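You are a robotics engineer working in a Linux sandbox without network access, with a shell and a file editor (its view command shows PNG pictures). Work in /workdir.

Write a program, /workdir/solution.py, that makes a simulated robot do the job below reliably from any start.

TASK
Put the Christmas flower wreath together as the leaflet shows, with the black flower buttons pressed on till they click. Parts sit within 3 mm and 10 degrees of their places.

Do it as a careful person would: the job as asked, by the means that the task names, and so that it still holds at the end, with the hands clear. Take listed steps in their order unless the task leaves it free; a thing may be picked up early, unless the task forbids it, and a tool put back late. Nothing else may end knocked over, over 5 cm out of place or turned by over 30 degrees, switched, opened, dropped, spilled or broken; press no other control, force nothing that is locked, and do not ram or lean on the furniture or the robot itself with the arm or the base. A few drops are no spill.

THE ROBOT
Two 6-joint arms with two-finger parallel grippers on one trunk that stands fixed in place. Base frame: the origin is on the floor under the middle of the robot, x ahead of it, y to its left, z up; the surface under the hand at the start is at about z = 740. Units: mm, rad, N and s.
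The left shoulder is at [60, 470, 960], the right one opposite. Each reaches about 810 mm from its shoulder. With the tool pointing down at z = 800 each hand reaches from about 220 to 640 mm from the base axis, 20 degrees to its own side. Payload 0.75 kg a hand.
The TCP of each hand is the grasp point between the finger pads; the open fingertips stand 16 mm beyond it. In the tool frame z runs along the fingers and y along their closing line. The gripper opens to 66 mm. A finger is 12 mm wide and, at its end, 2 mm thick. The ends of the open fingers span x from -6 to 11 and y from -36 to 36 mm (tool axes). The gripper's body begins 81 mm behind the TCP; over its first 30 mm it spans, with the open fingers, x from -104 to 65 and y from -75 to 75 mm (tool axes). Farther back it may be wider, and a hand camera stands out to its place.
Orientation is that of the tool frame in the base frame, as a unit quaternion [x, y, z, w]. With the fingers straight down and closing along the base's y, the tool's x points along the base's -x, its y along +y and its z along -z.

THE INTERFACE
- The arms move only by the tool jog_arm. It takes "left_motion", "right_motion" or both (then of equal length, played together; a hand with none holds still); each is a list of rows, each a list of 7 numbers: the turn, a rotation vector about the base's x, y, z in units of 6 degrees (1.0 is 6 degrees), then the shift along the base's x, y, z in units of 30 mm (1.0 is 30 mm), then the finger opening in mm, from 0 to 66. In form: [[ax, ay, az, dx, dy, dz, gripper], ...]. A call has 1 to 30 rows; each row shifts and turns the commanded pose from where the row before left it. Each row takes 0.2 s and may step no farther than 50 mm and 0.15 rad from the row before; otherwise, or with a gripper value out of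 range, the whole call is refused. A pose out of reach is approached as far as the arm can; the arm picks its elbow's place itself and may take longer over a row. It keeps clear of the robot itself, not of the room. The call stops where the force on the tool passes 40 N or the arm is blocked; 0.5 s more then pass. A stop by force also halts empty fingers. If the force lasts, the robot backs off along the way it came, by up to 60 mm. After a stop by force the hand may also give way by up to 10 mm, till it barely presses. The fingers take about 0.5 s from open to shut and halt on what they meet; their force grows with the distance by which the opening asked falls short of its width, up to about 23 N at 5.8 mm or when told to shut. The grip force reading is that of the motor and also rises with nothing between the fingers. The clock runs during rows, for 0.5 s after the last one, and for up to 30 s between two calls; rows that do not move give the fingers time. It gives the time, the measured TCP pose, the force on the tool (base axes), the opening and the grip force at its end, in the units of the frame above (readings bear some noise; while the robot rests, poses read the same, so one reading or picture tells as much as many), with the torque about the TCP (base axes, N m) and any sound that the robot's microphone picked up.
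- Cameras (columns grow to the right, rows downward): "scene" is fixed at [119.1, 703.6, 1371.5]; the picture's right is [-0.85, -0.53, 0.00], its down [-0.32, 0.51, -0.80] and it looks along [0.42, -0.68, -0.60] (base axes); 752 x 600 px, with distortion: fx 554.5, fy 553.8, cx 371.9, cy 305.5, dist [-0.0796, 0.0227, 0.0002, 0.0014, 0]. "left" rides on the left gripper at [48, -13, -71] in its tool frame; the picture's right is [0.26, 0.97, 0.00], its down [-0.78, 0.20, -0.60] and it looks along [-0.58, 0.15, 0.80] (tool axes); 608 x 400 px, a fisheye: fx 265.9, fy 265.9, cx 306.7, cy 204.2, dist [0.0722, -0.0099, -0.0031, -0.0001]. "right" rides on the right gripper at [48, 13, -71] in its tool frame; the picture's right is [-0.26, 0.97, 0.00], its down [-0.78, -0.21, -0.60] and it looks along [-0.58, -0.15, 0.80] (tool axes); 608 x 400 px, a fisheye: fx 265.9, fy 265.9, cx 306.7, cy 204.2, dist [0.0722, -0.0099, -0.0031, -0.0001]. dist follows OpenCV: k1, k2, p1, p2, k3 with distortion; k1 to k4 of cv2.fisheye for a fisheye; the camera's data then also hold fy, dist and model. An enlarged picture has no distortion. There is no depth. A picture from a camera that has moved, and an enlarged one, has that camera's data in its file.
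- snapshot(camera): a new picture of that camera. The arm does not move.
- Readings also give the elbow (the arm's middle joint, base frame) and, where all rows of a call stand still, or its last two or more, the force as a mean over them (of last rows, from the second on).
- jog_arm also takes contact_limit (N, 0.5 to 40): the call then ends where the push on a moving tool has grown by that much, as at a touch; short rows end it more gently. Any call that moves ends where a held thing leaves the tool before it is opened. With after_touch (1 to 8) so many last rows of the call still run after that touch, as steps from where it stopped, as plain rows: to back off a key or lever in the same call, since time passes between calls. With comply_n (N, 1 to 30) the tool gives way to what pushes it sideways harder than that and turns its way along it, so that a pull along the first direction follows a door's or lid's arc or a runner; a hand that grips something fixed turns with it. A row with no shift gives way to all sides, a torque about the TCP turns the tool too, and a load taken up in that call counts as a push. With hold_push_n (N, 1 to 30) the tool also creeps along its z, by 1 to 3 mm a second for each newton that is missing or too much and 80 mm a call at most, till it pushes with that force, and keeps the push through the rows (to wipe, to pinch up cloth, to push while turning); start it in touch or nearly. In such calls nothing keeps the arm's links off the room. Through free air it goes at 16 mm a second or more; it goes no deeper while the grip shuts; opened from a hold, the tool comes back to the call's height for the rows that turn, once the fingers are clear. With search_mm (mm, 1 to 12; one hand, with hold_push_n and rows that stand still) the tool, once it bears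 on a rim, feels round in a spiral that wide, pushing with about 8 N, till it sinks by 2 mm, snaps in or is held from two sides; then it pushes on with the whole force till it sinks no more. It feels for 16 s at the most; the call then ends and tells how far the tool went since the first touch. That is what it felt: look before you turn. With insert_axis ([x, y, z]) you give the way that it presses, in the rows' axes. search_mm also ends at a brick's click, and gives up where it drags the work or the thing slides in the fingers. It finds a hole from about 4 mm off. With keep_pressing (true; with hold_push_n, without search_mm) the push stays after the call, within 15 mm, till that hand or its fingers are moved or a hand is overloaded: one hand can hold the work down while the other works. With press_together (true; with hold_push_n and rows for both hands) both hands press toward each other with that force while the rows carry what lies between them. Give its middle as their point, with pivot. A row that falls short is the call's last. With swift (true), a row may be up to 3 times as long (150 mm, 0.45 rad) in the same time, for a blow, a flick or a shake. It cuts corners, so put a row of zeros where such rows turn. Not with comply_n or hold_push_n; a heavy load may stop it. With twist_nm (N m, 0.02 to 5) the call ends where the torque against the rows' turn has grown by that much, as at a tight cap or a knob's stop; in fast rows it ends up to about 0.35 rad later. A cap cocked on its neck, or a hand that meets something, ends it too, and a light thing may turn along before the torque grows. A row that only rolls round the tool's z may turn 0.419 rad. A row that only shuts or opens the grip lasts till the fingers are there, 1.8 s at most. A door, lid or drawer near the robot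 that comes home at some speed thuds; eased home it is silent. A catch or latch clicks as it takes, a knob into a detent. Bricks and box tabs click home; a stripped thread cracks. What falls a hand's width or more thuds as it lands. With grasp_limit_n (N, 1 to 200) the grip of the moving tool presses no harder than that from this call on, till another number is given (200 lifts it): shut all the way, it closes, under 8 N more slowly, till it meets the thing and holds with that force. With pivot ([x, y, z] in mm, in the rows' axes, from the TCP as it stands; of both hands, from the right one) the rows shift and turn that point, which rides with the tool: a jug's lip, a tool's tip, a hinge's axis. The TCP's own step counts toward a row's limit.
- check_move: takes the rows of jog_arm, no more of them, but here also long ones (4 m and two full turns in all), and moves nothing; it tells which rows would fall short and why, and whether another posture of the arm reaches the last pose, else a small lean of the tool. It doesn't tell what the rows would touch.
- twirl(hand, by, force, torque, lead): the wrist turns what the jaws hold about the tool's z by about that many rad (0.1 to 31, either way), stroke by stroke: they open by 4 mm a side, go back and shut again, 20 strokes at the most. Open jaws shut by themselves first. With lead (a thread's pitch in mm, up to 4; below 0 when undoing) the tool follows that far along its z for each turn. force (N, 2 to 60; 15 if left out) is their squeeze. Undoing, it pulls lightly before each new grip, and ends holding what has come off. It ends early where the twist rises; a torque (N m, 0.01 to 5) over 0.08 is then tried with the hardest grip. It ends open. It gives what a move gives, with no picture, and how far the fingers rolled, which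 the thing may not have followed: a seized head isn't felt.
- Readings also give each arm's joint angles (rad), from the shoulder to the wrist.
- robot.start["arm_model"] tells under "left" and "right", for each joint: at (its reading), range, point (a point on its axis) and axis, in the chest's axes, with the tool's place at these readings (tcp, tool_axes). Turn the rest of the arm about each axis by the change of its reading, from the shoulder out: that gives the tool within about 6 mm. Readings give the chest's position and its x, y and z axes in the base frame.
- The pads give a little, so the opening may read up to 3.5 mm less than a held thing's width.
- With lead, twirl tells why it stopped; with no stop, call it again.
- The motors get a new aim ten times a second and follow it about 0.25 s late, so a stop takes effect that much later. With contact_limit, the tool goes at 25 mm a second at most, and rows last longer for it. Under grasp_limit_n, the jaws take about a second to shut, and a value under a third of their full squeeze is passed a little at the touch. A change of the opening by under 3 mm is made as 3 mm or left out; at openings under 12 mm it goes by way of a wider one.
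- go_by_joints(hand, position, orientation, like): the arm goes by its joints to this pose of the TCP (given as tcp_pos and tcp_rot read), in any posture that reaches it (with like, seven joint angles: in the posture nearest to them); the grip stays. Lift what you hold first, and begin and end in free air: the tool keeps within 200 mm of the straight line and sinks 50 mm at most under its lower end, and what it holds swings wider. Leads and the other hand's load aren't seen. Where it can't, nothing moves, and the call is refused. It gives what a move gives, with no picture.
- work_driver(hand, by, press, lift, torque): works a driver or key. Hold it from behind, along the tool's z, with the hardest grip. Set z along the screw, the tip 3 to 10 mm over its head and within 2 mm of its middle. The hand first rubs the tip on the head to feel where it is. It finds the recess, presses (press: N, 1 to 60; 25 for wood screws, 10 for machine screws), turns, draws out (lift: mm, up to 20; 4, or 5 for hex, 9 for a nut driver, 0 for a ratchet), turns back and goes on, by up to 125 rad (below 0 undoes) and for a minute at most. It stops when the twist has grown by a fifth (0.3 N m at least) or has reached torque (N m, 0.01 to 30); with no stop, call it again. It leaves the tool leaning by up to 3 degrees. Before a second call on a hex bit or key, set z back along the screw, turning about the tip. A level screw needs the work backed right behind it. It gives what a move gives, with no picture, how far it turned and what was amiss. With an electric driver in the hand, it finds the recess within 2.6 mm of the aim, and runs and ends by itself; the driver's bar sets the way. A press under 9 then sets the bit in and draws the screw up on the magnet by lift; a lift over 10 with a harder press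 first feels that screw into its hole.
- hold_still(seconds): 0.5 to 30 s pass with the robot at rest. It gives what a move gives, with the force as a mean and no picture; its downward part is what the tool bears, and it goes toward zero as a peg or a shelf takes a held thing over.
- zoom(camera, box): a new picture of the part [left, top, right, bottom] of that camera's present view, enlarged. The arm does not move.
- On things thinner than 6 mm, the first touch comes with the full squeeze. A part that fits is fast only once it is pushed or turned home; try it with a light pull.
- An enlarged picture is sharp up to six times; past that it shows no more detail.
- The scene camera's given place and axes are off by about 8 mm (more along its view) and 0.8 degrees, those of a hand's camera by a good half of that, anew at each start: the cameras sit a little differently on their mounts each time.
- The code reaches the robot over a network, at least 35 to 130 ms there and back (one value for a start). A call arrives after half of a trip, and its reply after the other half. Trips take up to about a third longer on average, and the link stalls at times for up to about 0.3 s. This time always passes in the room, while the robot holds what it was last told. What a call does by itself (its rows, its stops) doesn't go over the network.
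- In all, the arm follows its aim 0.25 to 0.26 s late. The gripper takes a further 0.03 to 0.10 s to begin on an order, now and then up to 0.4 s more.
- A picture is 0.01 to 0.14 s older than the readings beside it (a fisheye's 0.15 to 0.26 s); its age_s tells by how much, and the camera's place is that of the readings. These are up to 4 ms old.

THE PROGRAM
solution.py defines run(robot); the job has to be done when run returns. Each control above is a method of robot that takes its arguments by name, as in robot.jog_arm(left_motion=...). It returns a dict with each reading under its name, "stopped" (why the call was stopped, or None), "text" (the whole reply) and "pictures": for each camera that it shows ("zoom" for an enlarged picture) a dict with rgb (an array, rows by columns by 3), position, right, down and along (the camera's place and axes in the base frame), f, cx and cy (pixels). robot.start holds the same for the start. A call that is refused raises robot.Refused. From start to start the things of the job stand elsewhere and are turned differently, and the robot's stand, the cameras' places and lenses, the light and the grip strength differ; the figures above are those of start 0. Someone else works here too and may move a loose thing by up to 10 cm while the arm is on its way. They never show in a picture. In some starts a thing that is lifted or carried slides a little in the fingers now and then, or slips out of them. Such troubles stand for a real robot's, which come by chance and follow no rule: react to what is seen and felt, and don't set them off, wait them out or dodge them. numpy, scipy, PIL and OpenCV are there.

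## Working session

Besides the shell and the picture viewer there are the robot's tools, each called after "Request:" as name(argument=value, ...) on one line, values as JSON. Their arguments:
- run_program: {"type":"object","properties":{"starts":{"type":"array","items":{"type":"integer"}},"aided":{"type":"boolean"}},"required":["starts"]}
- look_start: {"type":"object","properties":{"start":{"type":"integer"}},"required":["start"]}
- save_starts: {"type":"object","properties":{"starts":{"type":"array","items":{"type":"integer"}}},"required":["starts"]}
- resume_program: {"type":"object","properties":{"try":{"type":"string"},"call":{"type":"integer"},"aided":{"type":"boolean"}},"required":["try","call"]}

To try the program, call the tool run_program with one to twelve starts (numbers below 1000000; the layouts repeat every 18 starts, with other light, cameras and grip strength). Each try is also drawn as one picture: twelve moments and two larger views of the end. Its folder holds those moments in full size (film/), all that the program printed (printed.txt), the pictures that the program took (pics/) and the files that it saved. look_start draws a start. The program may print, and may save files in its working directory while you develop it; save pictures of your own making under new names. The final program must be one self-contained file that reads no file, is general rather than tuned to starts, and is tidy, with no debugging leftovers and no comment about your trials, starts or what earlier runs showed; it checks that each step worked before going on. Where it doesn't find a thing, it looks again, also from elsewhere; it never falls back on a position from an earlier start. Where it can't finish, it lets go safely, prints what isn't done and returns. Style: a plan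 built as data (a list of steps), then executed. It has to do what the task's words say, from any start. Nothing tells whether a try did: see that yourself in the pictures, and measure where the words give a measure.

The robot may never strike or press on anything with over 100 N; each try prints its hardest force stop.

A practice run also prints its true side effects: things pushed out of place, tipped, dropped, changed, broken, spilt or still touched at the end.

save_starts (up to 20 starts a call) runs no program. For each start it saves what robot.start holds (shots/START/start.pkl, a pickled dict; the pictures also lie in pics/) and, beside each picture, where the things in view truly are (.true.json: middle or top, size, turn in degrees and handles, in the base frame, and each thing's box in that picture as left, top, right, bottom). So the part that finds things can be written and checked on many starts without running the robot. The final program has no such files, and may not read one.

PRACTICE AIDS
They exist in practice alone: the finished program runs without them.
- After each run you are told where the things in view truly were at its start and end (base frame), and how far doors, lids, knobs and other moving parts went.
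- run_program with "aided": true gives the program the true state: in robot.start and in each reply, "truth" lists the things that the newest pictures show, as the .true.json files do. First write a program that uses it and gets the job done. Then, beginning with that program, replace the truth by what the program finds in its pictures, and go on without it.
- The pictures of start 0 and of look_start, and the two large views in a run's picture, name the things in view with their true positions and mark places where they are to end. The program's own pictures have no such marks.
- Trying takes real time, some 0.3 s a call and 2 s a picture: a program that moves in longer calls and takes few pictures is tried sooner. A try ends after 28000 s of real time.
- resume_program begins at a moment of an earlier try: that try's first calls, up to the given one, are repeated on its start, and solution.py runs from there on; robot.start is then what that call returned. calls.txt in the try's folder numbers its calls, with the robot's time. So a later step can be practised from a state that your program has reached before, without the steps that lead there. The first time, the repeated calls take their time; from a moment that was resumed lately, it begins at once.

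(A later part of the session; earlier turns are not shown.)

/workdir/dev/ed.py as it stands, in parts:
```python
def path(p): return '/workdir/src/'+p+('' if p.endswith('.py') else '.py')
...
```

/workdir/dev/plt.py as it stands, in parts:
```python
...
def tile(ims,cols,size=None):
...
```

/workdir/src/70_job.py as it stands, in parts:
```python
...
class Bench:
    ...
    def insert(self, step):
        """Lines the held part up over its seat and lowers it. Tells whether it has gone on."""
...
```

Request:
run_program(starts=[108,109,110,111,112,114,115,116,117,118,120,123])

```text
start 108: the program ran to its end; ended at 1438 s after 1070 calls; force stops 0; side effects: none; picture: runs/030_start108/film.png
truly, at the start (base frame, mm): wreath ring middle [527.0, -50.0, 759.0], turned -88.0 degrees; wooden leaf pair middle [363.0, 386.0, 760.0], turned -171.0 degrees; pink wooden flower middle [541.0, 351.0, 760.0], turned 99.0 degrees; holly collar middle [369.0, -314.0, 761.0], turned 131.0 degrees; red battery candle middle [535.0, -248.0, 794.0], turned 101.0 degrees; wooden leaf pair middle [373.0, 323.0, 760.0], turned -171.0 degrees; orange wooden flower middle [455.0, 402.0, 760.0], turned 124.0 degrees; holly collar middle [388.0, -412.0, 761.0], turned 131.0 degrees; red battery candle middle [545.0, -303.0, 794.0], turned 101.0 degrees; wooden leaf pair middle [383.0, 260.0, 760.0], turned -171.0 degrees; teal wooden flower middle [474.0, 275.0, 760.0], turned 149.0 degrees; holly collar middle [458.0, -297.0, 761.0], turned 131.0 degrees; red battery candle middle [556.0, -358.0, 794.0], turned 101.0 degrees; wooden leaf pair middle [393.0, 196.0, 760.0], turned -171.0 degrees; yellow wooden flower middle [559.0, 223.0, 760.0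], turned 174.0 degrees; holly collar middle [477.0, -395.0, 761.0], turned 131.0 degrees
truly, at the end (base frame, mm): wreath ring middle [478.0, -57.0, 759.0], turned -138.0 degrees; wooden leaf pair middle [557.0, 1.0, 758.0], turned 93.0 degrees; pink wooden flower middle [419.0, 8.0, 766.0], turned 132.0 degrees; holly collar middle [490.0, 32.0, 759.0], turned 88.0 degrees; red battery candle middle [534.0, -248.0, 794.0], turned 101.0 degrees; wooden leaf pair middle [420.0, 6.0, 758.0], turned 2.0 degrees; orange wooden flower middle [413.0, -131.0, 766.0], turned -137.0 degrees; holly collar middle [582.0, -69.0, 759.0], turned -61.0 degrees; red battery candle middle [544.0, -303.0, 794.0], turned 101.0 degrees; wooden leaf pair middle [414.0, -131.0, 758.0], turned -87.0 degrees; teal wooden flower middle [549.0, -136.0, 766.0], turned 167.0 degrees; holly collar middle [480.0, -162.0, 759.0], turned 148.0 degrees; red battery candle middle [388.0, -61.0, 801.0], turned 127.0 degrees; wooden leaf pair middle [551.0, -136.0, 758.0], turned -177.0 degrees; yellow wooden flower middle [556.0, 2.0, 766.0], turned 115.0 degrees; holly collar middle [389.0, -61.0, 759.0], turned 59.0 degrees
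Stopped, because the ring cannot be brought within reach.
Not mounted: a candle
Not mounted: a candle

start 109: the program ran to its end; ended at 1635 s after 1028 calls; force stops 0; side effects: none; picture: runs/030_start109/film.png
truly, at the start (base frame, mm): wreath ring middle [434.0, 46.0, 759.0], turned -87.0 degrees; wooden leaf pair middle [305.0, 444.0, 760.0], turned -176.0 degrees; pink wooden flower middle [480.0, 395.0, 760.0], turned 94.0 degrees; holly collar middle [355.0, -251.0, 761.0], turned 133.0 degrees; red battery candle middle [517.0, -177.0, 794.0], turned 103.0 degrees; wooden leaf pair middle [310.0, 380.0, 760.0], turned -176.0 degrees; orange wooden flower middle [398.0, 453.0, 760.0], turned 119.0 degrees; holly collar middle [379.0, -349.0, 761.0], turned 133.0 degrees; red battery candle middle [531.0, -232.0, 794.0], turned 103.0 degrees; wooden leaf pair middle [315.0, 317.0, 760.0], turned -176.0 degrees; teal wooden flower middle [408.0, 325.0, 760.0], turned 144.0 degrees; holly collar middle [443.0, -230.0, 761.0], turned 133.0 degrees; red battery candle middle [544.0, -286.0, 794.0], turned 103.0 degrees; wooden leaf pair middle [320.0, 253.0, 760.0], turned -176.0 degrees; yellow wooden flower middle [488.0, 266.0, 760.0], turned 169.0 degrees; holly collar middle [466.0, -328.0, 761.0], turned 133.0 degrees
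truly, at the end (base frame, mm): wreath ring middle [420.0, -14.0, 759.0], turned -88.0 degrees; wooden leaf pair middle [427.0, 84.0, 758.0], turned 143.0 degrees; pink wooden flower middle [335.0, -18.0, 766.0], turned -33.0 degrees; holly collar middle [360.0, 52.0, 759.0], turned -43.0 degrees; red battery candle middle [359.0, 52.0, 801.0], turned 137.0 degrees; wooden leaf pair middle [334.0, -17.0, 758.0], turned 53.0 degrees; orange wooden flower middle [435.0, -112.0, 766.0], turned -88.0 degrees; holly collar middle [497.0, 58.0, 759.0], turned -13.0 degrees; red battery candle middle [497.0, 58.0, 801.0], turned -149.0 degrees; wooden leaf pair middle [527.0, -9.0, 758.0], turned -128.0 degrees; teal wooden flower middle [529.0, -9.0, 766.0], turned 2.0 degrees; holly collar middle [365.0, -85.0, 759.0], turned -73.0 degrees; red battery candle middle [365.0, -85.0, 801.0], turned -179.0 degrees; wooden leaf pair middle [435.0, -110.0, 758.0], turned -38.0 degrees; yellow wooden flower middle [425.0, 84.0, 766.0], turned 166.0 degrees; holly collar middle [502.0, -79.0, 759.0], turned 18.0 degrees
The wreath is complete.

start 110: the program ran to its end; ended at 1185 s after 828 calls; force stops 0; side effects: none; picture: runs/030_start110/film.png
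truly, at the start (base frame, mm): wreath ring middle [488.0, -1.0, 759.0], turned -93.0 degrees; wooden leaf pair middle [355.0, 399.0, 760.0], turned -180.0 degrees; pink wooden flower middle [525.0, 337.0, 760.0], turned 90.0 degrees; holly collar middle [335.0, -240.0, 761.0], turned 119.0 degrees; red battery candle middle [511.0, -210.0, 794.0], turned 89.0 degrees; wooden leaf pair middle [355.0, 335.0, 760.0], turned -180.0 degrees; orange wooden flower middle [448.0, 401.0, 760.0], turned 115.0 degrees; holly collar middle [333.0, -340.0, 761.0], turned 119.0 degrees; red battery candle middle [509.0, -266.0, 794.0], turned 89.0 degrees; wooden leaf pair middle [355.0, 271.0, 760.0], turned -180.0 degrees; teal wooden flower middle [448.0, 272.0, 760.0], turned 140.0 degrees; holly collar middle [425.0, -242.0, 761.0], turned 119.0 degrees; red battery candle middle [508.0, -322.0, 794.0], turned 89.0 degrees; wooden leaf pair middle [355.0, 207.0, 760.0], turned -180.0 degrees; yellow wooden flower middle [523.0, 208.0, 760.0], turned 165.0 degrees; holly collar middle [423.0, -342.0, 761.0], turned 119.0 degrees
truly, at the end (base frame, mm): wreath ring middle [383.0, -29.0, 759.0], turned -47.0 degrees; wooden leaf pair middle [319.0, -87.0, 758.0], turned -88.0 degrees; pink wooden flower middle [321.0, -87.0, 766.0], turned 6.0 degrees; holly collar middle [488.0, -25.0, 759.0], turned -122.0 degrees; red battery candle middle [395.0, 76.0, 801.0], turned 116.0 degrees; wooden leaf pair middle [325.0, 50.0, 758.0], turned -178.0 degrees; orange wooden flower middle [458.0, -94.0, 766.0], turned -48.0 degrees; holly collar middle [395.0, 76.0, 759.0], turned 27.0 degrees; red battery candle middle [488.0, -25.0, 801.0], turned 72.0 degrees; wooden leaf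 pair middle [456.0, -93.0, 758.0], turned 3.0 degrees; teal wooden flower middle [462.0, 43.0, 766.0], turned -98.0 degrees; holly collar middle [293.0, -17.0, 759.0], turned 118.0 degrees; red battery candle middle [294.0, -17.0, 801.0], turned 116.0 degrees; wooden leaf pair middle [462.0, 44.0, 758.0], turned -87.0 degrees; yellow wooden flower middle [324.0, 50.0, 766.0], turned -156.0 degrees; holly collar middle [387.0, -118.0, 759.0], turned -92.0 degrees
The wreath is complete.

start 111: the program ran to its end; ended at 1306 s after 928 calls; force stops 0; side effects: none; picture: runs/030_start111/film.png
truly, at the start (base frame, mm): wreath ring middle [518.0, 57.0, 759.0], turned 86.0 degrees; wooden leaf pair middle [347.0, 469.0, 760.0], turned -178.0 degrees; pink wooden flower middle [519.0, 412.0, 760.0], turned 92.0 degrees; holly collar middle [359.0, -216.0, 761.0], turned 137.0 degrees; red battery candle middle [517.0, -133.0, 794.0], turned 107.0 degrees; wooden leaf pair middle [349.0, 405.0, 760.0], turned -178.0 degrees; orange wooden flower middle [440.0, 473.0, 760.0], turned 117.0 degrees; holly collar middle [388.0, -312.0, 761.0], turned 137.0 degrees; red battery candle middle [533.0, -187.0, 794.0], turned 107.0 degrees; wooden leaf pair middle [351.0, 341.0, 760.0], turned -178.0 degrees; teal wooden flower middle [444.0, 345.0, 760.0], turned 142.0 degrees; holly collar middle [445.0, -190.0, 761.0], turned 137.0 degrees; red battery candle middle [549.0, -240.0, 794.0], turned 107.0 degrees; wooden leaf pair middle [353.0, 277.0, 760.0], turned -178.0 degrees; yellow wooden flower middle [521.0, 283.0, 760.0], turned 167.0 degrees; holly collar middle [474.0, -286.0, 761.0], turned 137.0 degrees
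truly, at the end (base frame, mm): wreath ring middle [495.0, 59.0, 759.0], turned -117.0 degrees; wooden leaf pair middle [592.0, 9.0, 758.0], turned -157.0 degrees; pink wooden flower middle [420.0, 97.0, 766.0], turned -63.0 degrees; holly collar middle [359.0, -216.0, 761.0], turned 137.0 degrees; red battery candle middle [517.0, -133.0, 794.0], turned 107.0 degrees; wooden leaf pair middle [461.0, -33.0, 758.0], turned -67.0 degrees; orange wooden flower middle [460.0, -34.0, 766.0], turned -117.0 degrees; holly collar middle [388.0, -312.0, 761.0], turned 137.0 degrees; red battery candle middle [533.0, -187.0, 794.0], turned 107.0 degrees; wooden leaf pair middle [419.0, 98.0, 758.0], turned 23.0 degrees; teal wooden flower middle [590.0, 8.0, 766.0], turned -170.0 degrees; holly collar middle [445.0, -190.0, 761.0], turned 137.0 degrees; red battery candle middle [549.0, -240.0, 794.0], turned 107.0 degrees; wooden leaf pair middle [550.0, 139.0, 758.0], turned 113.0 degrees; holly collar middle [474.0, -286.0, 761.0], turned 137.0 degrees; flower button middle [461.0, -33.0, 777.0], turned -128.0 degrees
Stopped, because the ring cannot be brought within reach.
Not mounted: a collar
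Not mounted: a collar
Not mounted: a collar
Not mounted: a collar
Not mounted: a candle
Not mounted: a candle
Not mounted: a candle
Not mounted: a candle

start 112: the program ran to its end; ended at 1628 s after 1177 calls; force stops 0; side effects: none; picture: runs/030_start112/film.png
truly, at the start (base frame, mm): wreath ring middle [475.0, 12.0, 759.0], turned 15.0 degrees; wooden leaf pair middle [346.0, 442.0, 760.0], turned -179.0 degrees; pink wooden flower middle [517.0, 383.0, 760.0], turned 91.0 degrees; holly collar middle [345.0, -240.0, 761.0], turned 120.0 degrees; red battery candle middle [520.0, -206.0, 794.0], turned 90.0 degrees; wooden leaf pair middle [347.0, 378.0, 760.0], turned -179.0 degrees; orange wooden flower middle [439.0, 446.0, 760.0], turned 116.0 degrees; holly collar middle [345.0, -340.0, 761.0], turned 120.0 degrees; red battery candle middle [520.0, -262.0, 794.0], turned 90.0 degrees; wooden leaf pair middle [348.0, 314.0, 760.0], turned -179.0 degrees; teal wooden flower middle [441.0, 317.0, 760.0], turned 141.0 degrees; holly collar middle [435.0, -240.0, 761.0], turned 120.0 degrees; red battery candle middle [520.0, -318.0, 794.0], turned 90.0 degrees; wooden leaf pair middle [349.0, 250.0, 760.0], turned -179.0 degrees; yellow wooden flower middle [517.0, 254.0, 760.0], turned 166.0 degrees; holly collar middle [435.0, -340.0, 761.0], turned 120.0 degrees
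truly, at the end (base frame, mm): wreath ring middle [433.0, -13.0, 759.0], turned 151.0 degrees; wooden leaf pair middle [380.0, -107.0, 758.0], turned -69.0 degrees; pink wooden flower middle [474.0, 62.0, 766.0], turned -154.0 degrees; holly collar middle [521.0, 4.0, 759.0], turned -44.0 degrees; red battery candle middle [520.0, -206.0, 794.0], turned 90.0 degrees; wooden leaf pair middle [475.0, 62.0, 758.0], turned -70.0 degrees; orange wooden flower middle [341.0, 26.0, 766.0], turned 151.0 degrees; holly collar middle [401.0, 71.0, 759.0], turned -15.0 degrees; red battery candle middle [401.0, 71.0, 801.0], turned 92.0 degrees; wooden leaf pair middle [512.0, -70.0, 758.0], turned 21.0 degrees; teal wooden flower middle [379.0, -109.0, 766.0], turned -118.0 degrees; holly collar middle [453.0, -115.0, 759.0], turned 107.0 degrees; red battery candle middle [453.0, -116.0, 801.0], turned 93.0 degrees; wooden leaf pair middle [343.0, 25.0, 758.0], turned -159.0 degrees; yellow wooden flower middle [513.0, -69.0, 766.0], turned 42.0 degrees; holly collar middle [334.0, -48.0, 759.0], turned -164.0 degrees
Stopped, because the ring cannot be brought within reach.
Not mounted: a candle

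start 114: the program ran to its end; ended at 1068 s after 766 calls; force stops 0; side effects: none; picture: runs/030_start114/film.png
truly, at the start (base frame, mm): wreath ring middle [441.0, 91.0, 759.0], turned -88.0 degrees; wooden leaf pair middle [318.0, 514.0, 760.0], turned 179.0 degrees; pink wooden flower middle [487.0, 449.0, 760.0], turned 89.0 degrees; holly collar middle [363.0, -131.0, 761.0], turned 118.0 degrees; red battery candle middle [540.0, -105.0, 794.0], turned 88.0 degrees; wooden leaf pair middle [317.0, 450.0, 760.0], turned 179.0 degrees; orange wooden flower middle [411.0, 514.0, 760.0], turned 114.0 degrees; holly collar middle [359.0, -231.0, 761.0], turned 118.0 degrees; red battery candle middle [537.0, -161.0, 794.0], turned 88.0 degrees; wooden leaf pair middle [316.0, 386.0, 760.0], turned 179.0 degrees; teal wooden flower middle [408.0, 385.0, 760.0], turned 139.0 degrees; holly collar middle [453.0, -135.0, 761.0], turned 118.0 degrees; red battery candle middle [535.0, -217.0, 794.0], turned 88.0 degrees; wooden leaf pair middle [314.0, 322.0, 760.0], turned 179.0 degrees; yellow wooden flower middle [483.0, 319.0, 760.0], turned 164.0 degrees; holly collar middle [449.0, -235.0, 761.0], turned 118.0 degrees
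truly, at the end (base frame, mm): wreath ring middle [426.0, 121.0, 759.0], turned -42.0 degrees; wooden leaf pair middle [368.0, 57.0, 758.0], turned 98.0 degrees; pink wooden flower middle [370.0, 58.0, 766.0], turned 12.0 degrees; holly collar middle [363.0, -131.0, 761.0], turned 118.0 degrees; red battery candle middle [540.0, -105.0, 794.0], turned 88.0 degrees; wooden leaf pair middle [361.0, 194.0, 758.0], turned -172.0 degrees; orange wooden flower middle [504.0, 63.0, 766.0], turned -116.0 degrees; holly collar middle [359.0, -231.0, 761.0], turned 118.0 degrees; red battery candle middle [537.0, -161.0, 794.0], turned 88.0 degrees; wooden leaf pair middle [505.0, 65.0, 758.0], turned 8.0 degrees; teal wooden flower middle [498.0, 200.0, 766.0], turned -96.0 degrees; holly collar middle [453.0, -135.0, 761.0], turned 118.0 degrees; red battery candle middle [535.0, -217.0, 794.0], turned 88.0 degrees; wooden leaf pair middle [498.0, 201.0, 758.0], turned -82.0 degrees; yellow wooden flower middle [359.0, 194.0, 766.0], turned -149.0 degrees; holly collar middle [449.0, -235.0, 761.0], turned 118.0 degrees
Stopped, because the ring cannot be brought within reach.
Not mounted: a collar
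Not mounted: a collar
Not mounted: a collar
Not mounted: a collar
Not mounted: a candle
Not mounted: a candle
Not mounted: a candle
Not mounted: a candle

start 115: the program ran to its end; ended at 1096 s after 786 calls; force stops 0; side effects: none; picture: runs/030_start115/film.png
truly, at the start (base frame, mm): wreath ring middle [479.0, 57.0, 759.0], turned 16.0 degrees; wooden leaf pair middle [412.0, 479.0, 760.0], turned 178.0 degrees; pink wooden flower middle [580.0, 411.0, 760.0], turned 88.0 degrees; holly collar middle [391.0, -186.0, 761.0], turned 120.0 degrees; red battery candle middle [566.0, -151.0, 794.0], turned 90.0 degrees; wooden leaf pair middle [410.0, 415.0, 760.0], turned 178.0 degrees; orange wooden flower middle [505.0, 477.0, 760.0], turned 113.0 degrees; holly collar middle [392.0, -286.0, 761.0], turned 120.0 degrees; red battery candle middle [566.0, -207.0, 794.0], turned 90.0 degrees; wooden leaf pair middle [407.0, 351.0, 760.0], turned 178.0 degrees; teal wooden flower middle [500.0, 349.0, 760.0], turned 138.0 degrees; holly collar middle [481.0, -185.0, 761.0], turned 120.0 degrees; red battery candle middle [566.0, -263.0, 794.0], turned 90.0 degrees; wooden leaf pair middle [405.0, 287.0, 760.0], turned 178.0 degrees; yellow wooden flower middle [573.0, 282.0, 760.0], turned 163.0 degrees; holly collar middle [482.0, -285.0, 761.0], turned 120.0 degrees
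truly, at the end (base frame, mm): wreath ring middle [450.0, 32.0, 759.0], turned 178.0 degrees; pink wooden flower middle [455.0, 119.0, 766.0], turned 15.0 degrees; holly collar middle [391.0, -186.0, 761.0], turned 120.0 degrees; wooden leaf pair middle [446.0, -76.0, 758.0], turned -42.0 degrees; orange wooden flower middle [354.0, 23.0, 766.0], turned -38.0 degrees; holly collar middle [392.0, -286.0, 761.0], turned 120.0 degrees; wooden leaf pair middle [353.0, 24.0, 758.0], turned 48.0 degrees; teal wooden flower middle [447.0, -78.0, 766.0], turned -92.0 degrees; wooden leaf pair middle [453.0, 118.0, 758.0], turned 138.0 degrees; red battery candle middle [567.0, -319.0, 794.0], turned 90.0 degrees; flower button middle [447.0, -76.0, 777.0], turned -155.0 degrees; flower button middle [378.0, 593.0, 748.0], turned 98.0 degrees; flower button middle [453.0, 118.0, 777.0], turned 36.0 degrees; flower board middle [488.0, 380.0, 750.0], turned -92.0 degrees; candle board middle [476.0, -235.0, 750.0], turned -90.0 degrees
Stopped, because what looked like a button is none.
Not mounted: a button
Not mounted: a collar
Not mounted: a collar
Not mounted: a collar
Not mounted: a collar
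Not mounted: a candle
Not mounted: a candle
Not mounted: a candle
Not mounted: a candle

start 116: the program ran to its end; ended at 1558 s after 1047 calls; force stops 0; side effects: none; picture: runs/030_start116/film.png
truly, at the start (base frame, mm): wreath ring middle [497.0, 39.0, 759.0], turned -77.0 degrees; wooden leaf pair middle [402.0, 467.0, 760.0], turned 176.0 degrees; pink wooden flower middle [567.0, 392.0, 760.0], turned 86.0 degrees; holly collar middle [378.0, -203.0, 761.0], turned 122.0 degrees; red battery candle middle [552.0, -161.0, 794.0], turned 92.0 degrees; wooden leaf pair middle [397.0, 403.0, 760.0], turned 176.0 degrees; orange wooden flower middle [495.0, 461.0, 760.0], turned 111.0 degrees; holly collar middle [382.0, -302.0, 761.0], turned 122.0 degrees; red battery candle middle [554.0, -217.0, 794.0], turned 92.0 degrees; wooden leaf pair middle [392.0, 339.0, 760.0], turned 176.0 degrees; teal wooden flower middle [485.0, 333.0, 760.0], turned 136.0 degrees; holly collar middle [468.0, -199.0, 761.0], turned 122.0 degrees; red battery candle middle [556.0, -273.0, 794.0], turned 92.0 degrees; wooden leaf pair middle [388.0, 276.0, 760.0], turned 176.0 degrees; yellow wooden flower middle [556.0, 263.0, 760.0], turned 161.0 degrees; holly collar middle [472.0, -299.0, 761.0], turned 122.0 degrees
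truly, at the end (base frame, mm): wreath ring middle [427.0, 31.0, 759.0], turned -155.0 degrees; wooden leaf pair middle [472.0, -67.0, 758.0], turned 165.0 degrees; pink wooden flower middle [393.0, 110.0, 766.0], turned 44.0 degrees; holly collar middle [398.0, -70.0, 759.0], turned -170.0 degrees; red battery candle middle [341.0, 55.0, 801.0], turned 131.0 degrees; wooden leaf pair middle [520.0, 62.0, 758.0], turned 75.0 degrees; orange wooden flower middle [342.0, -20.0, 766.0], turned -155.0 degrees; holly collar middle [341.0, 55.0, 759.0], turned 100.0 degrees; red battery candle middle [398.0, -70.0, 801.0], turned 86.0 degrees; wooden leaf pair middle [344.0, -19.0, 758.0], turned -105.0 degrees; teal wooden flower middle [473.0, -68.0, 766.0], turned -65.0 degrees; holly collar middle [466.0, 112.0, 759.0], turned -110.0 degrees; red battery candle middle [523.0, -13.0, 801.0], turned -93.0 degrees; wooden leaf pair middle [391.0, 109.0, 758.0], turned 164.0 degrees; yellow wooden flower middle [520.0, 63.0, 766.0], turned 98.0 degrees; holly collar middle [523.0, -13.0, 759.0], turned -140.0 degrees
The wreath is complete.

start 117: the program ran to its end; ended at 1668 s after 1166 calls; force stops 0; side effects: none; picture: runs/030_start117/film.png
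truly, at the start (base frame, mm): wreath ring middle [528.0, -56.0, 759.0], turned -83.0 degrees; wooden leaf pair middle [367.0, 381.0, 760.0], turned -173.0 degrees; pink wooden flower middle [543.0, 339.0, 760.0], turned 97.0 degrees; holly collar middle [386.0, -290.0, 761.0], turned 117.0 degrees; red battery candle middle [562.0, -263.0, 794.0], turned 87.0 degrees; wooden leaf pair middle [374.0, 318.0, 760.0], turned -173.0 degrees; orange wooden flower middle [460.0, 393.0, 760.0], turned 122.0 degrees; holly collar middle [381.0, -389.0, 761.0], turned 117.0 degrees; red battery candle middle [559.0, -319.0, 794.0], turned 87.0 degrees; wooden leaf pair middle [382.0, 254.0, 760.0], turned -173.0 degrees; teal wooden flower middle [474.0, 266.0, 760.0], turned 147.0 degrees; holly collar middle [475.0, -294.0, 761.0], turned 117.0 degrees; red battery candle middle [557.0, -375.0, 794.0], turned 87.0 degrees; wooden leaf pair middle [389.0, 191.0, 760.0], turned -173.0 degrees; yellow wooden flower middle [556.0, 210.0, 760.0], turned 172.0 degrees; holly collar middle [471.0, -393.0, 761.0], turned 117.0 degrees
truly, at the end (base frame, mm): wreath ring middle [444.0, -68.0, 759.0], turned -59.0 degrees; wooden leaf pair middle [370.0, -112.0, 758.0], turned 80.0 degrees; pink wooden flower middle [368.0, -113.0, 766.0], turned -148.0 degrees; holly collar middle [547.0, -86.0, 759.0], turned -135.0 degrees; red battery candle middle [562.0, -264.0, 794.0], turned 87.0 degrees; wooden leaf pair middle [403.0, 21.0, 758.0], turned 173.0 degrees; orange wooden flower middle [504.0, -147.0, 766.0], turned -59.0 degrees; holly collar middle [476.0, 32.0, 759.0], turned 15.0 degrees; red battery candle middle [547.0, -86.0, 801.0], turned 75.0 degrees; wooden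 leaf pair middle [503.0, -146.0, 758.0], turned -9.0 degrees; teal wooden flower middle [536.0, -14.0, 766.0], turned -113.0 degrees; holly collar middle [359.0, -39.0, 759.0], turned 166.0 degrees; red battery candle middle [359.0, -39.0, 801.0], turned 74.0 degrees; wooden leaf pair middle [536.0, -12.0, 758.0], turned -99.0 degrees; yellow wooden flower middle [402.0, 21.0, 766.0], turned -167.0 degrees; holly collar middle [430.0, -156.0, 759.0], turned -104.0 degrees
Stopped, because the ring cannot be brought within reach.
Not mounted: a candle

start 118: the program ran to its end; ended at 2340 s after 1674 calls; force stops 0; side effects: none; picture: runs/030_start118/film.png
truly, at the start (base frame, mm): wreath ring middle [512.0, 94.0, 759.0], turned -12.0 degrees; wooden leaf pair middle [350.0, 526.0, 760.0], turned -180.0 degrees; pink wooden flower middle [520.0, 464.0, 760.0], turned 90.0 degrees; holly collar middle [329.0, -144.0, 761.0], turned 118.0 degrees; red battery candle middle [506.0, -118.0, 794.0], turned 88.0 degrees; wooden leaf pair middle [350.0, 462.0, 760.0], turned -180.0 degrees; orange wooden flower middle [443.0, 527.0, 760.0], turned 115.0 degrees; holly collar middle [325.0, -244.0, 761.0], turned 118.0 degrees; red battery candle middle [503.0, -174.0, 794.0], turned 88.0 degrees; wooden leaf pair middle [350.0, 398.0, 760.0], turned -180.0 degrees; teal wooden flower middle [443.0, 399.0, 760.0], turned 140.0 degrees; holly collar middle [419.0, -148.0, 761.0], turned 118.0 degrees; red battery candle middle [501.0, -230.0, 794.0], turned 88.0 degrees; wooden leaf pair middle [350.0, 334.0, 760.0], turned -180.0 degrees; yellow wooden flower middle [518.0, 334.0, 760.0], turned 165.0 degrees; holly collar middle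 [415.0, -248.0, 761.0], turned 118.0 degrees
truly, at the end (base frame, mm): wreath ring middle [534.0, 151.0, 759.0], turned -10.0 degrees; wooden leaf pair middle [631.0, 145.0, 758.0], turned -139.0 degrees; pink wooden flower middle [517.0, 67.0, 766.0], turned -171.0 degrees; holly collar middle [329.0, -144.0, 761.0], turned 118.0 degrees; red battery candle middle [506.0, -118.0, 794.0], turned 88.0 degrees; wooden leaf pair middle [443.0, 176.0, 765.0], turned 125.0 degrees; orange wooden flower middle [629.0, 147.0, 766.0], turned 135.0 degrees; holly collar middle [325.0, -244.0, 761.0], turned 118.0 degrees; red battery candle middle [503.0, -174.0, 794.0], turned 88.0 degrees; wooden leaf pair middle [552.0, 257.0, 758.0], turned 130.0 degrees; teal wooden flower middle [442.0, 399.0, 760.0], turned 140.0 degrees; holly collar middle [419.0, -148.0, 761.0], turned 118.0 degrees; red battery candle middle [501.0, -230.0, 794.0], turned 88.0 degrees; wooden leaf pair middle [519.0, 67.0, 758.0], turned -49.0 degrees; yellow wooden flower middle [519.0, 691.0, 744.0], turned -130.0 degrees; holly collar middle [415.0, -248.0, 761.0], turned 118.0 degrees
Stopped, because the flower does not go on.
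Not mounted: teal flower
Not mounted: yellow flower
Not mounted: a button
Not mounted: a button
Not mounted: a button
Not mounted: a button
Not mounted: a collar
Not mounted: a collar
Not mounted: a collar
Not mounted: a collar
Not mounted: a candle
Not mounted: a candle
Not mounted: a candle
Not mounted: a candle

start 120: the program ran to its end; ended at 1287 s after 956 calls; force stops 0; side effects: none; picture: runs/030_start120/film.png
truly, at the start (base frame, mm): wreath ring middle [540.0, -39.0, 759.0], turned 84.0 degrees; wooden leaf pair middle [432.0, 373.0, 760.0], turned 175.0 degrees; pink wooden flower middle [595.0, 295.0, 760.0], turned 85.0 degrees; holly collar middle [373.0, -304.0, 761.0], turned 127.0 degrees; red battery candle middle [543.0, -250.0, 794.0], turned 97.0 degrees; wooden leaf pair middle [426.0, 309.0, 760.0], turned 175.0 degrees; orange wooden flower middle [525.0, 365.0, 760.0], turned 110.0 degrees; holly collar middle [384.0, -403.0, 761.0], turned 127.0 degrees; red battery candle middle [549.0, -306.0, 794.0], turned 97.0 degrees; wooden leaf pair middle [420.0, 245.0, 760.0], turned 175.0 degrees; teal wooden flower middle [512.0, 238.0, 760.0], turned 135.0 degrees; holly collar middle [462.0, -294.0, 761.0], turned 127.0 degrees; red battery candle middle [556.0, -361.0, 794.0], turned 97.0 degrees; wooden leaf pair middle [414.0, 182.0, 760.0], turned 175.0 degrees; yellow wooden flower middle [581.0, 166.0, 760.0], turned 160.0 degrees; holly collar middle [474.0, -393.0, 761.0], turned 127.0 degrees
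truly, at the end (base frame, mm): wreath ring middle [412.0, -63.0, 759.0], turned -36.0 degrees; wooden leaf pair middle [475.0, 25.0, 758.0], turned 104.0 degrees; pink wooden flower middle [360.0, -132.0, 766.0], turned 163.0 degrees; holly collar middle [373.0, -304.0, 761.0], turned 127.0 degrees; wooden leaf pair middle [497.0, -110.0, 758.0], turned 14.0 degrees; orange wooden flower middle [498.0, -111.0, 766.0], turned -36.0 degrees; holly collar middle [384.0, -403.0, 761.0], turned 127.0 degrees; red battery candle middle [549.0, -306.0, 794.0], turned 97.0 degrees; wooden leaf pair middle [362.0, -132.0, 758.0], turned -73.0 degrees; teal wooden flower middle [475.0, 24.0, 766.0], turned -90.0 degrees; holly collar middle [462.0, -294.0, 761.0], turned 127.0 degrees; red battery candle middle [556.0, -361.0, 794.0], turned 97.0 degrees; wooden leaf pair middle [339.0, 3.0, 758.0], turned -166.0 degrees; yellow wooden flower middle [338.0, 2.0, 766.0], turned -143.0 degrees; holly collar middle [474.0, -393.0, 761.0], turned 127.0 degrees; red battery candle middle [562.0, -417.0, 794.0], turned 97.0 degrees
Stopped, because what looked like a button is none.
Not mounted: a button
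Not mounted: a collar
Not mounted: a collar
Not mounted: a collar
Not mounted: a collar
Not mounted: a candle
Not mounted: a candle
Not mounted: a candle
Not mounted: a candle

start 123: the program ran to its end; ended at 1417 s after 980 calls; force stops 0; side effects: none; picture: runs/030_start123/film.png
truly, at the start (base frame, mm): wreath ring middle [438.0, 117.0, 759.0], turned -177.0 degrees; wooden leaf pair middle [358.0, 517.0, 760.0], turned -178.0 degrees; pink wooden flower middle [530.0, 461.0, 760.0], turned 92.0 degrees; holly collar middle [358.0, -123.0, 761.0], turned 109.0 degrees; red battery candle middle [537.0, -122.0, 794.0], turned 79.0 degrees; wooden leaf pair middle [361.0, 453.0, 760.0], turned -178.0 degrees; orange wooden flower middle [451.0, 522.0, 760.0], turned 117.0 degrees; holly collar middle [340.0, -221.0, 761.0], turned 109.0 degrees; red battery candle middle [526.0, -177.0, 794.0], turned 79.0 degrees; wooden leaf pair middle [363.0, 389.0, 760.0], turned -178.0 degrees; teal wooden flower middle [456.0, 394.0, 760.0], turned 142.0 degrees; holly collar middle [447.0, -140.0, 761.0], turned 109.0 degrees; red battery candle middle [516.0, -232.0, 794.0], turned 79.0 degrees; wooden leaf pair middle [365.0, 325.0, 760.0], turned -178.0 degrees; yellow wooden flower middle [534.0, 332.0, 760.0], turned 167.0 degrees; holly collar middle [428.0, -238.0, 761.0], turned 109.0 degrees
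truly, at the end (base frame, mm): wreath ring middle [376.0, 75.0, 759.0], turned -47.0 degrees; wooden leaf pair middle [313.0, 17.0, 758.0], turned -88.0 degrees; pink wooden flower middle [314.0, 17.0, 766.0], turned 7.0 degrees; holly collar middle [481.0, 78.0, 759.0], turned -123.0 degrees; red battery candle middle [287.0, 86.0, 801.0], turned 123.0 degrees; wooden leaf pair middle [450.0, 11.0, 758.0], turned -178.0 degrees; orange wooden flower middle [451.0, 10.0, 766.0], turned -47.0 degrees; holly collar middle [287.0, 86.0, 759.0], turned 57.0 degrees; red battery candle middle [388.0, 179.0, 801.0], turned -131.0 degrees; wooden leaf pair middle [455.0, 148.0, 758.0], turned 93.0 degrees; teal wooden flower middle [455.0, 146.0, 766.0], turned -102.0 degrees; holly collar middle [380.0, -15.0, 759.0], turned 147.0 degrees; red battery candle middle [481.0, 78.0, 801.0], turned -102.0 degrees; wooden leaf pair middle [318.0, 154.0, 758.0], turned 3.0 degrees; yellow wooden flower middle [320.0, 153.0, 766.0], turned -11.0 degrees; holly collar middle [388.0, 179.0, 759.0], turned -33.0 degrees
The wreath is complete.
```

```bash
cd /workdir; for s in 108 111 112 114 117; do echo == $s; grep -E "TROUBLE|STOP|plan|twist" runs/030_start$s/notes.txt | tail -33 | head -14 | cut -c1-120; done; python3 - <<'E'
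import sys; sys.path.insert(0,'dev')
import cv2,glob,plt
ims=[]
for s in (108,111,112,114,117):
    F=sorted(glob.glob(f'runs/030_start{s}/floor*.png'),key=lambda f:int(f.split('floor')[1][:-4]))
    for f in F[-2:-1]:
        im=cv2.imread(f); im=cv2.resize(cv2.rotate(im,cv2.ROTATE_90_COUNTERCLOCKWISE),None,fx=1.4,fy=1.4,interpolation=cv2.INTER_NEAREST); cv2.putText(im,f'{s} {f[-8:]}',(5,18),0,0.6,(255,0,0),2); ims.append(im)
cv2.imwrite('pics/a.png',plt.tile(ims,3))
E
```

```text
== 108
[754 1051] twist 4.03 0.09 [0.78 0.74 0.3  0.19]
[754 1051] plan -17.27 0 7 1626 -13.00 right [ 0.31 28.84 -1.83]
[772 1075] plan -22.25 1 7 0 inf None 0
[859 1198] twist 4.13 -0.03 [1.11 1.42 0.54 0.85]
[859 1198] plan -32.78 0 7 1014 inf None 0
[859 1198] TROUBLE the ring cannot be brought within reach
[882 1223] twist 4.10 -0.15 [1.07 1.1  0.79 0.44]
[882 1223] plan -36.06 0 7 1583 inf None 0
[882 1223] TROUBLE the ring cannot be brought within reach
[905 1249] twist 3.95 -0.01 [1.2  1.18 0.89 0.35]
[905 1249] plan -35.81 0 7 1588 inf None 0
[905 1249] TROUBLE the ring cannot be brought within reach
[928 1275] twist 3.94 0.15 [1.12 0.96 0.74 0.22]
[928 1275] plan -35.81 0 7 1602 inf None 0
== 111
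[643 948] plan -11.47 0 7 88 -5.05 left [ 9.79 27.13 -1.57]
[659 969] plan -17.33 0 7 62 -13.34 left [25.22 -1.93 -0.26]
[671 984] plan -20.62 1 7 0 inf None 0
[717 1042] twist 0.00 -1.31 [1.4  1.64 1.32 0.62]
[717 1042] plan inf 0 7 0 inf None 0
[717 1042] TROUBLE the ring cannot be brought within reach
[740 1071] twist -1.31 -0.04 [1.34 2.08 1.38 0.83]
[740 1071] plan inf 0 7 0 inf None 0
[740 1071] TROUBLE the ring cannot be brought within reach
[763 1100] twist -1.36 0.08 [1.7  2.22 1.39 1.37]
[763 1100] plan inf 0 7 0 inf None 0
[763 1100] TROUBLE the ring cannot be brought within reach
[786 1128] twist -1.28 -0.03 [1.51 2.36 1.51 1.02]
[786 1128] plan inf 0 7 0 inf None 0
== 112
[733 1022] plan -33.40 0 7 2023 -27.78 right [  6.51 -16.66  -1.83]
[751 1045] plan -38.60 1 7 589 -33.26 right [ 0.   -0.   -1.05]
[765 1063] plan -40.26 2 7 0 inf None 0
[966 1378] twist 2.87 -0.11 [0.74 1.16 0.77 0.74]
[966 1378] plan -20.37 0 7 2057 inf None 0
[966 1378] TROUBLE the ring cannot be brought within reach
[989 1405] twist 2.76 0.22 [0.66 0.6  0.78 0.39]
[989 1405] plan -20.59 0 7 1954 inf None 0
[989 1405] TROUBLE the ring cannot be brought within reach
[1012 1432] twist 2.98 -0.02 [0.94 0.78 0.96 0.13]
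[1012 1432] plan -20.59 0 7 1969 inf None 0
[1012 1432] TROUBLE the ring cannot be brought within reach
[1035 1458] twist 2.96 -0.29 [0.55 0.34 0.96 0.25]
[1035 1458] plan -18.42 0 7 1967 inf None 0
== 114
[474 673] plan -17.81 0 7 1676 -14.61 left [-22.51  24.11  -1.31]
[491 697] plan -22.25 1 7 0 inf None 0
[495 704] TROUBLE what looked like a button is none
[555 786] twist 0.00 5.28 [0.32 1.28 0.97 0.35]
[555 786] plan inf 0 7 0 inf None 0
[555 786] TROUBLE the ring cannot be brought within reach
[578 816] twist 5.28 0.15 [0.22 0.18 0.68 0.57]
[578 816] plan inf 0 7 0 inf None 0
[578 816] TROUBLE the ring cannot be brought within reach
[601 847] twist 5.43 0.08 [0.1  0.09 0.34 0.24]
[601 847] plan inf 0 7 0 inf None 0
[601 847] TROUBLE the ring cannot be brought within reach
[624 877] twist 5.51 -0.13 [0.39 0.37 0.3  0.11]
[624 877] plan inf 0 7 0 inf None 0
== 117
[830 1221] twist -2.16 -0.31 [0.84 0.86 0.85 0.56]
[830 1221] plan -18.25 0 7 1777 -13.89 right [-24.59   5.96   1.57]
[846 1245] plan -22.25 1 7 0 inf None 0
[955 1412] twist -2.48 0.05 [0.39 0.41 0.03]
[955 1412] plan -17.75 0 7 2116 inf None 0
[955 1412] TROUBLE the ring cannot be brought within reach
[978 1439] twist -2.43 0.06 [1.29 1.57 0.89 0.2 ]
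[978 1439] plan -18.75 0 7 3814 inf None 0
[978 1439] TROUBLE the ring cannot be brought within reach
[1001 1467] twist -2.37 0.10 [0.83 1.33 0.41 0.63]
[1001 1467] plan -19.25 0 7 3479 inf None 0
[1001 1467] TROUBLE the ring cannot be brought within reach
[1024 1495] twist -2.27 0.06 [1.02 1.21 0.44 0.53]
[1024 1495] plan -19.25 0 7 3466 inf None 0
```

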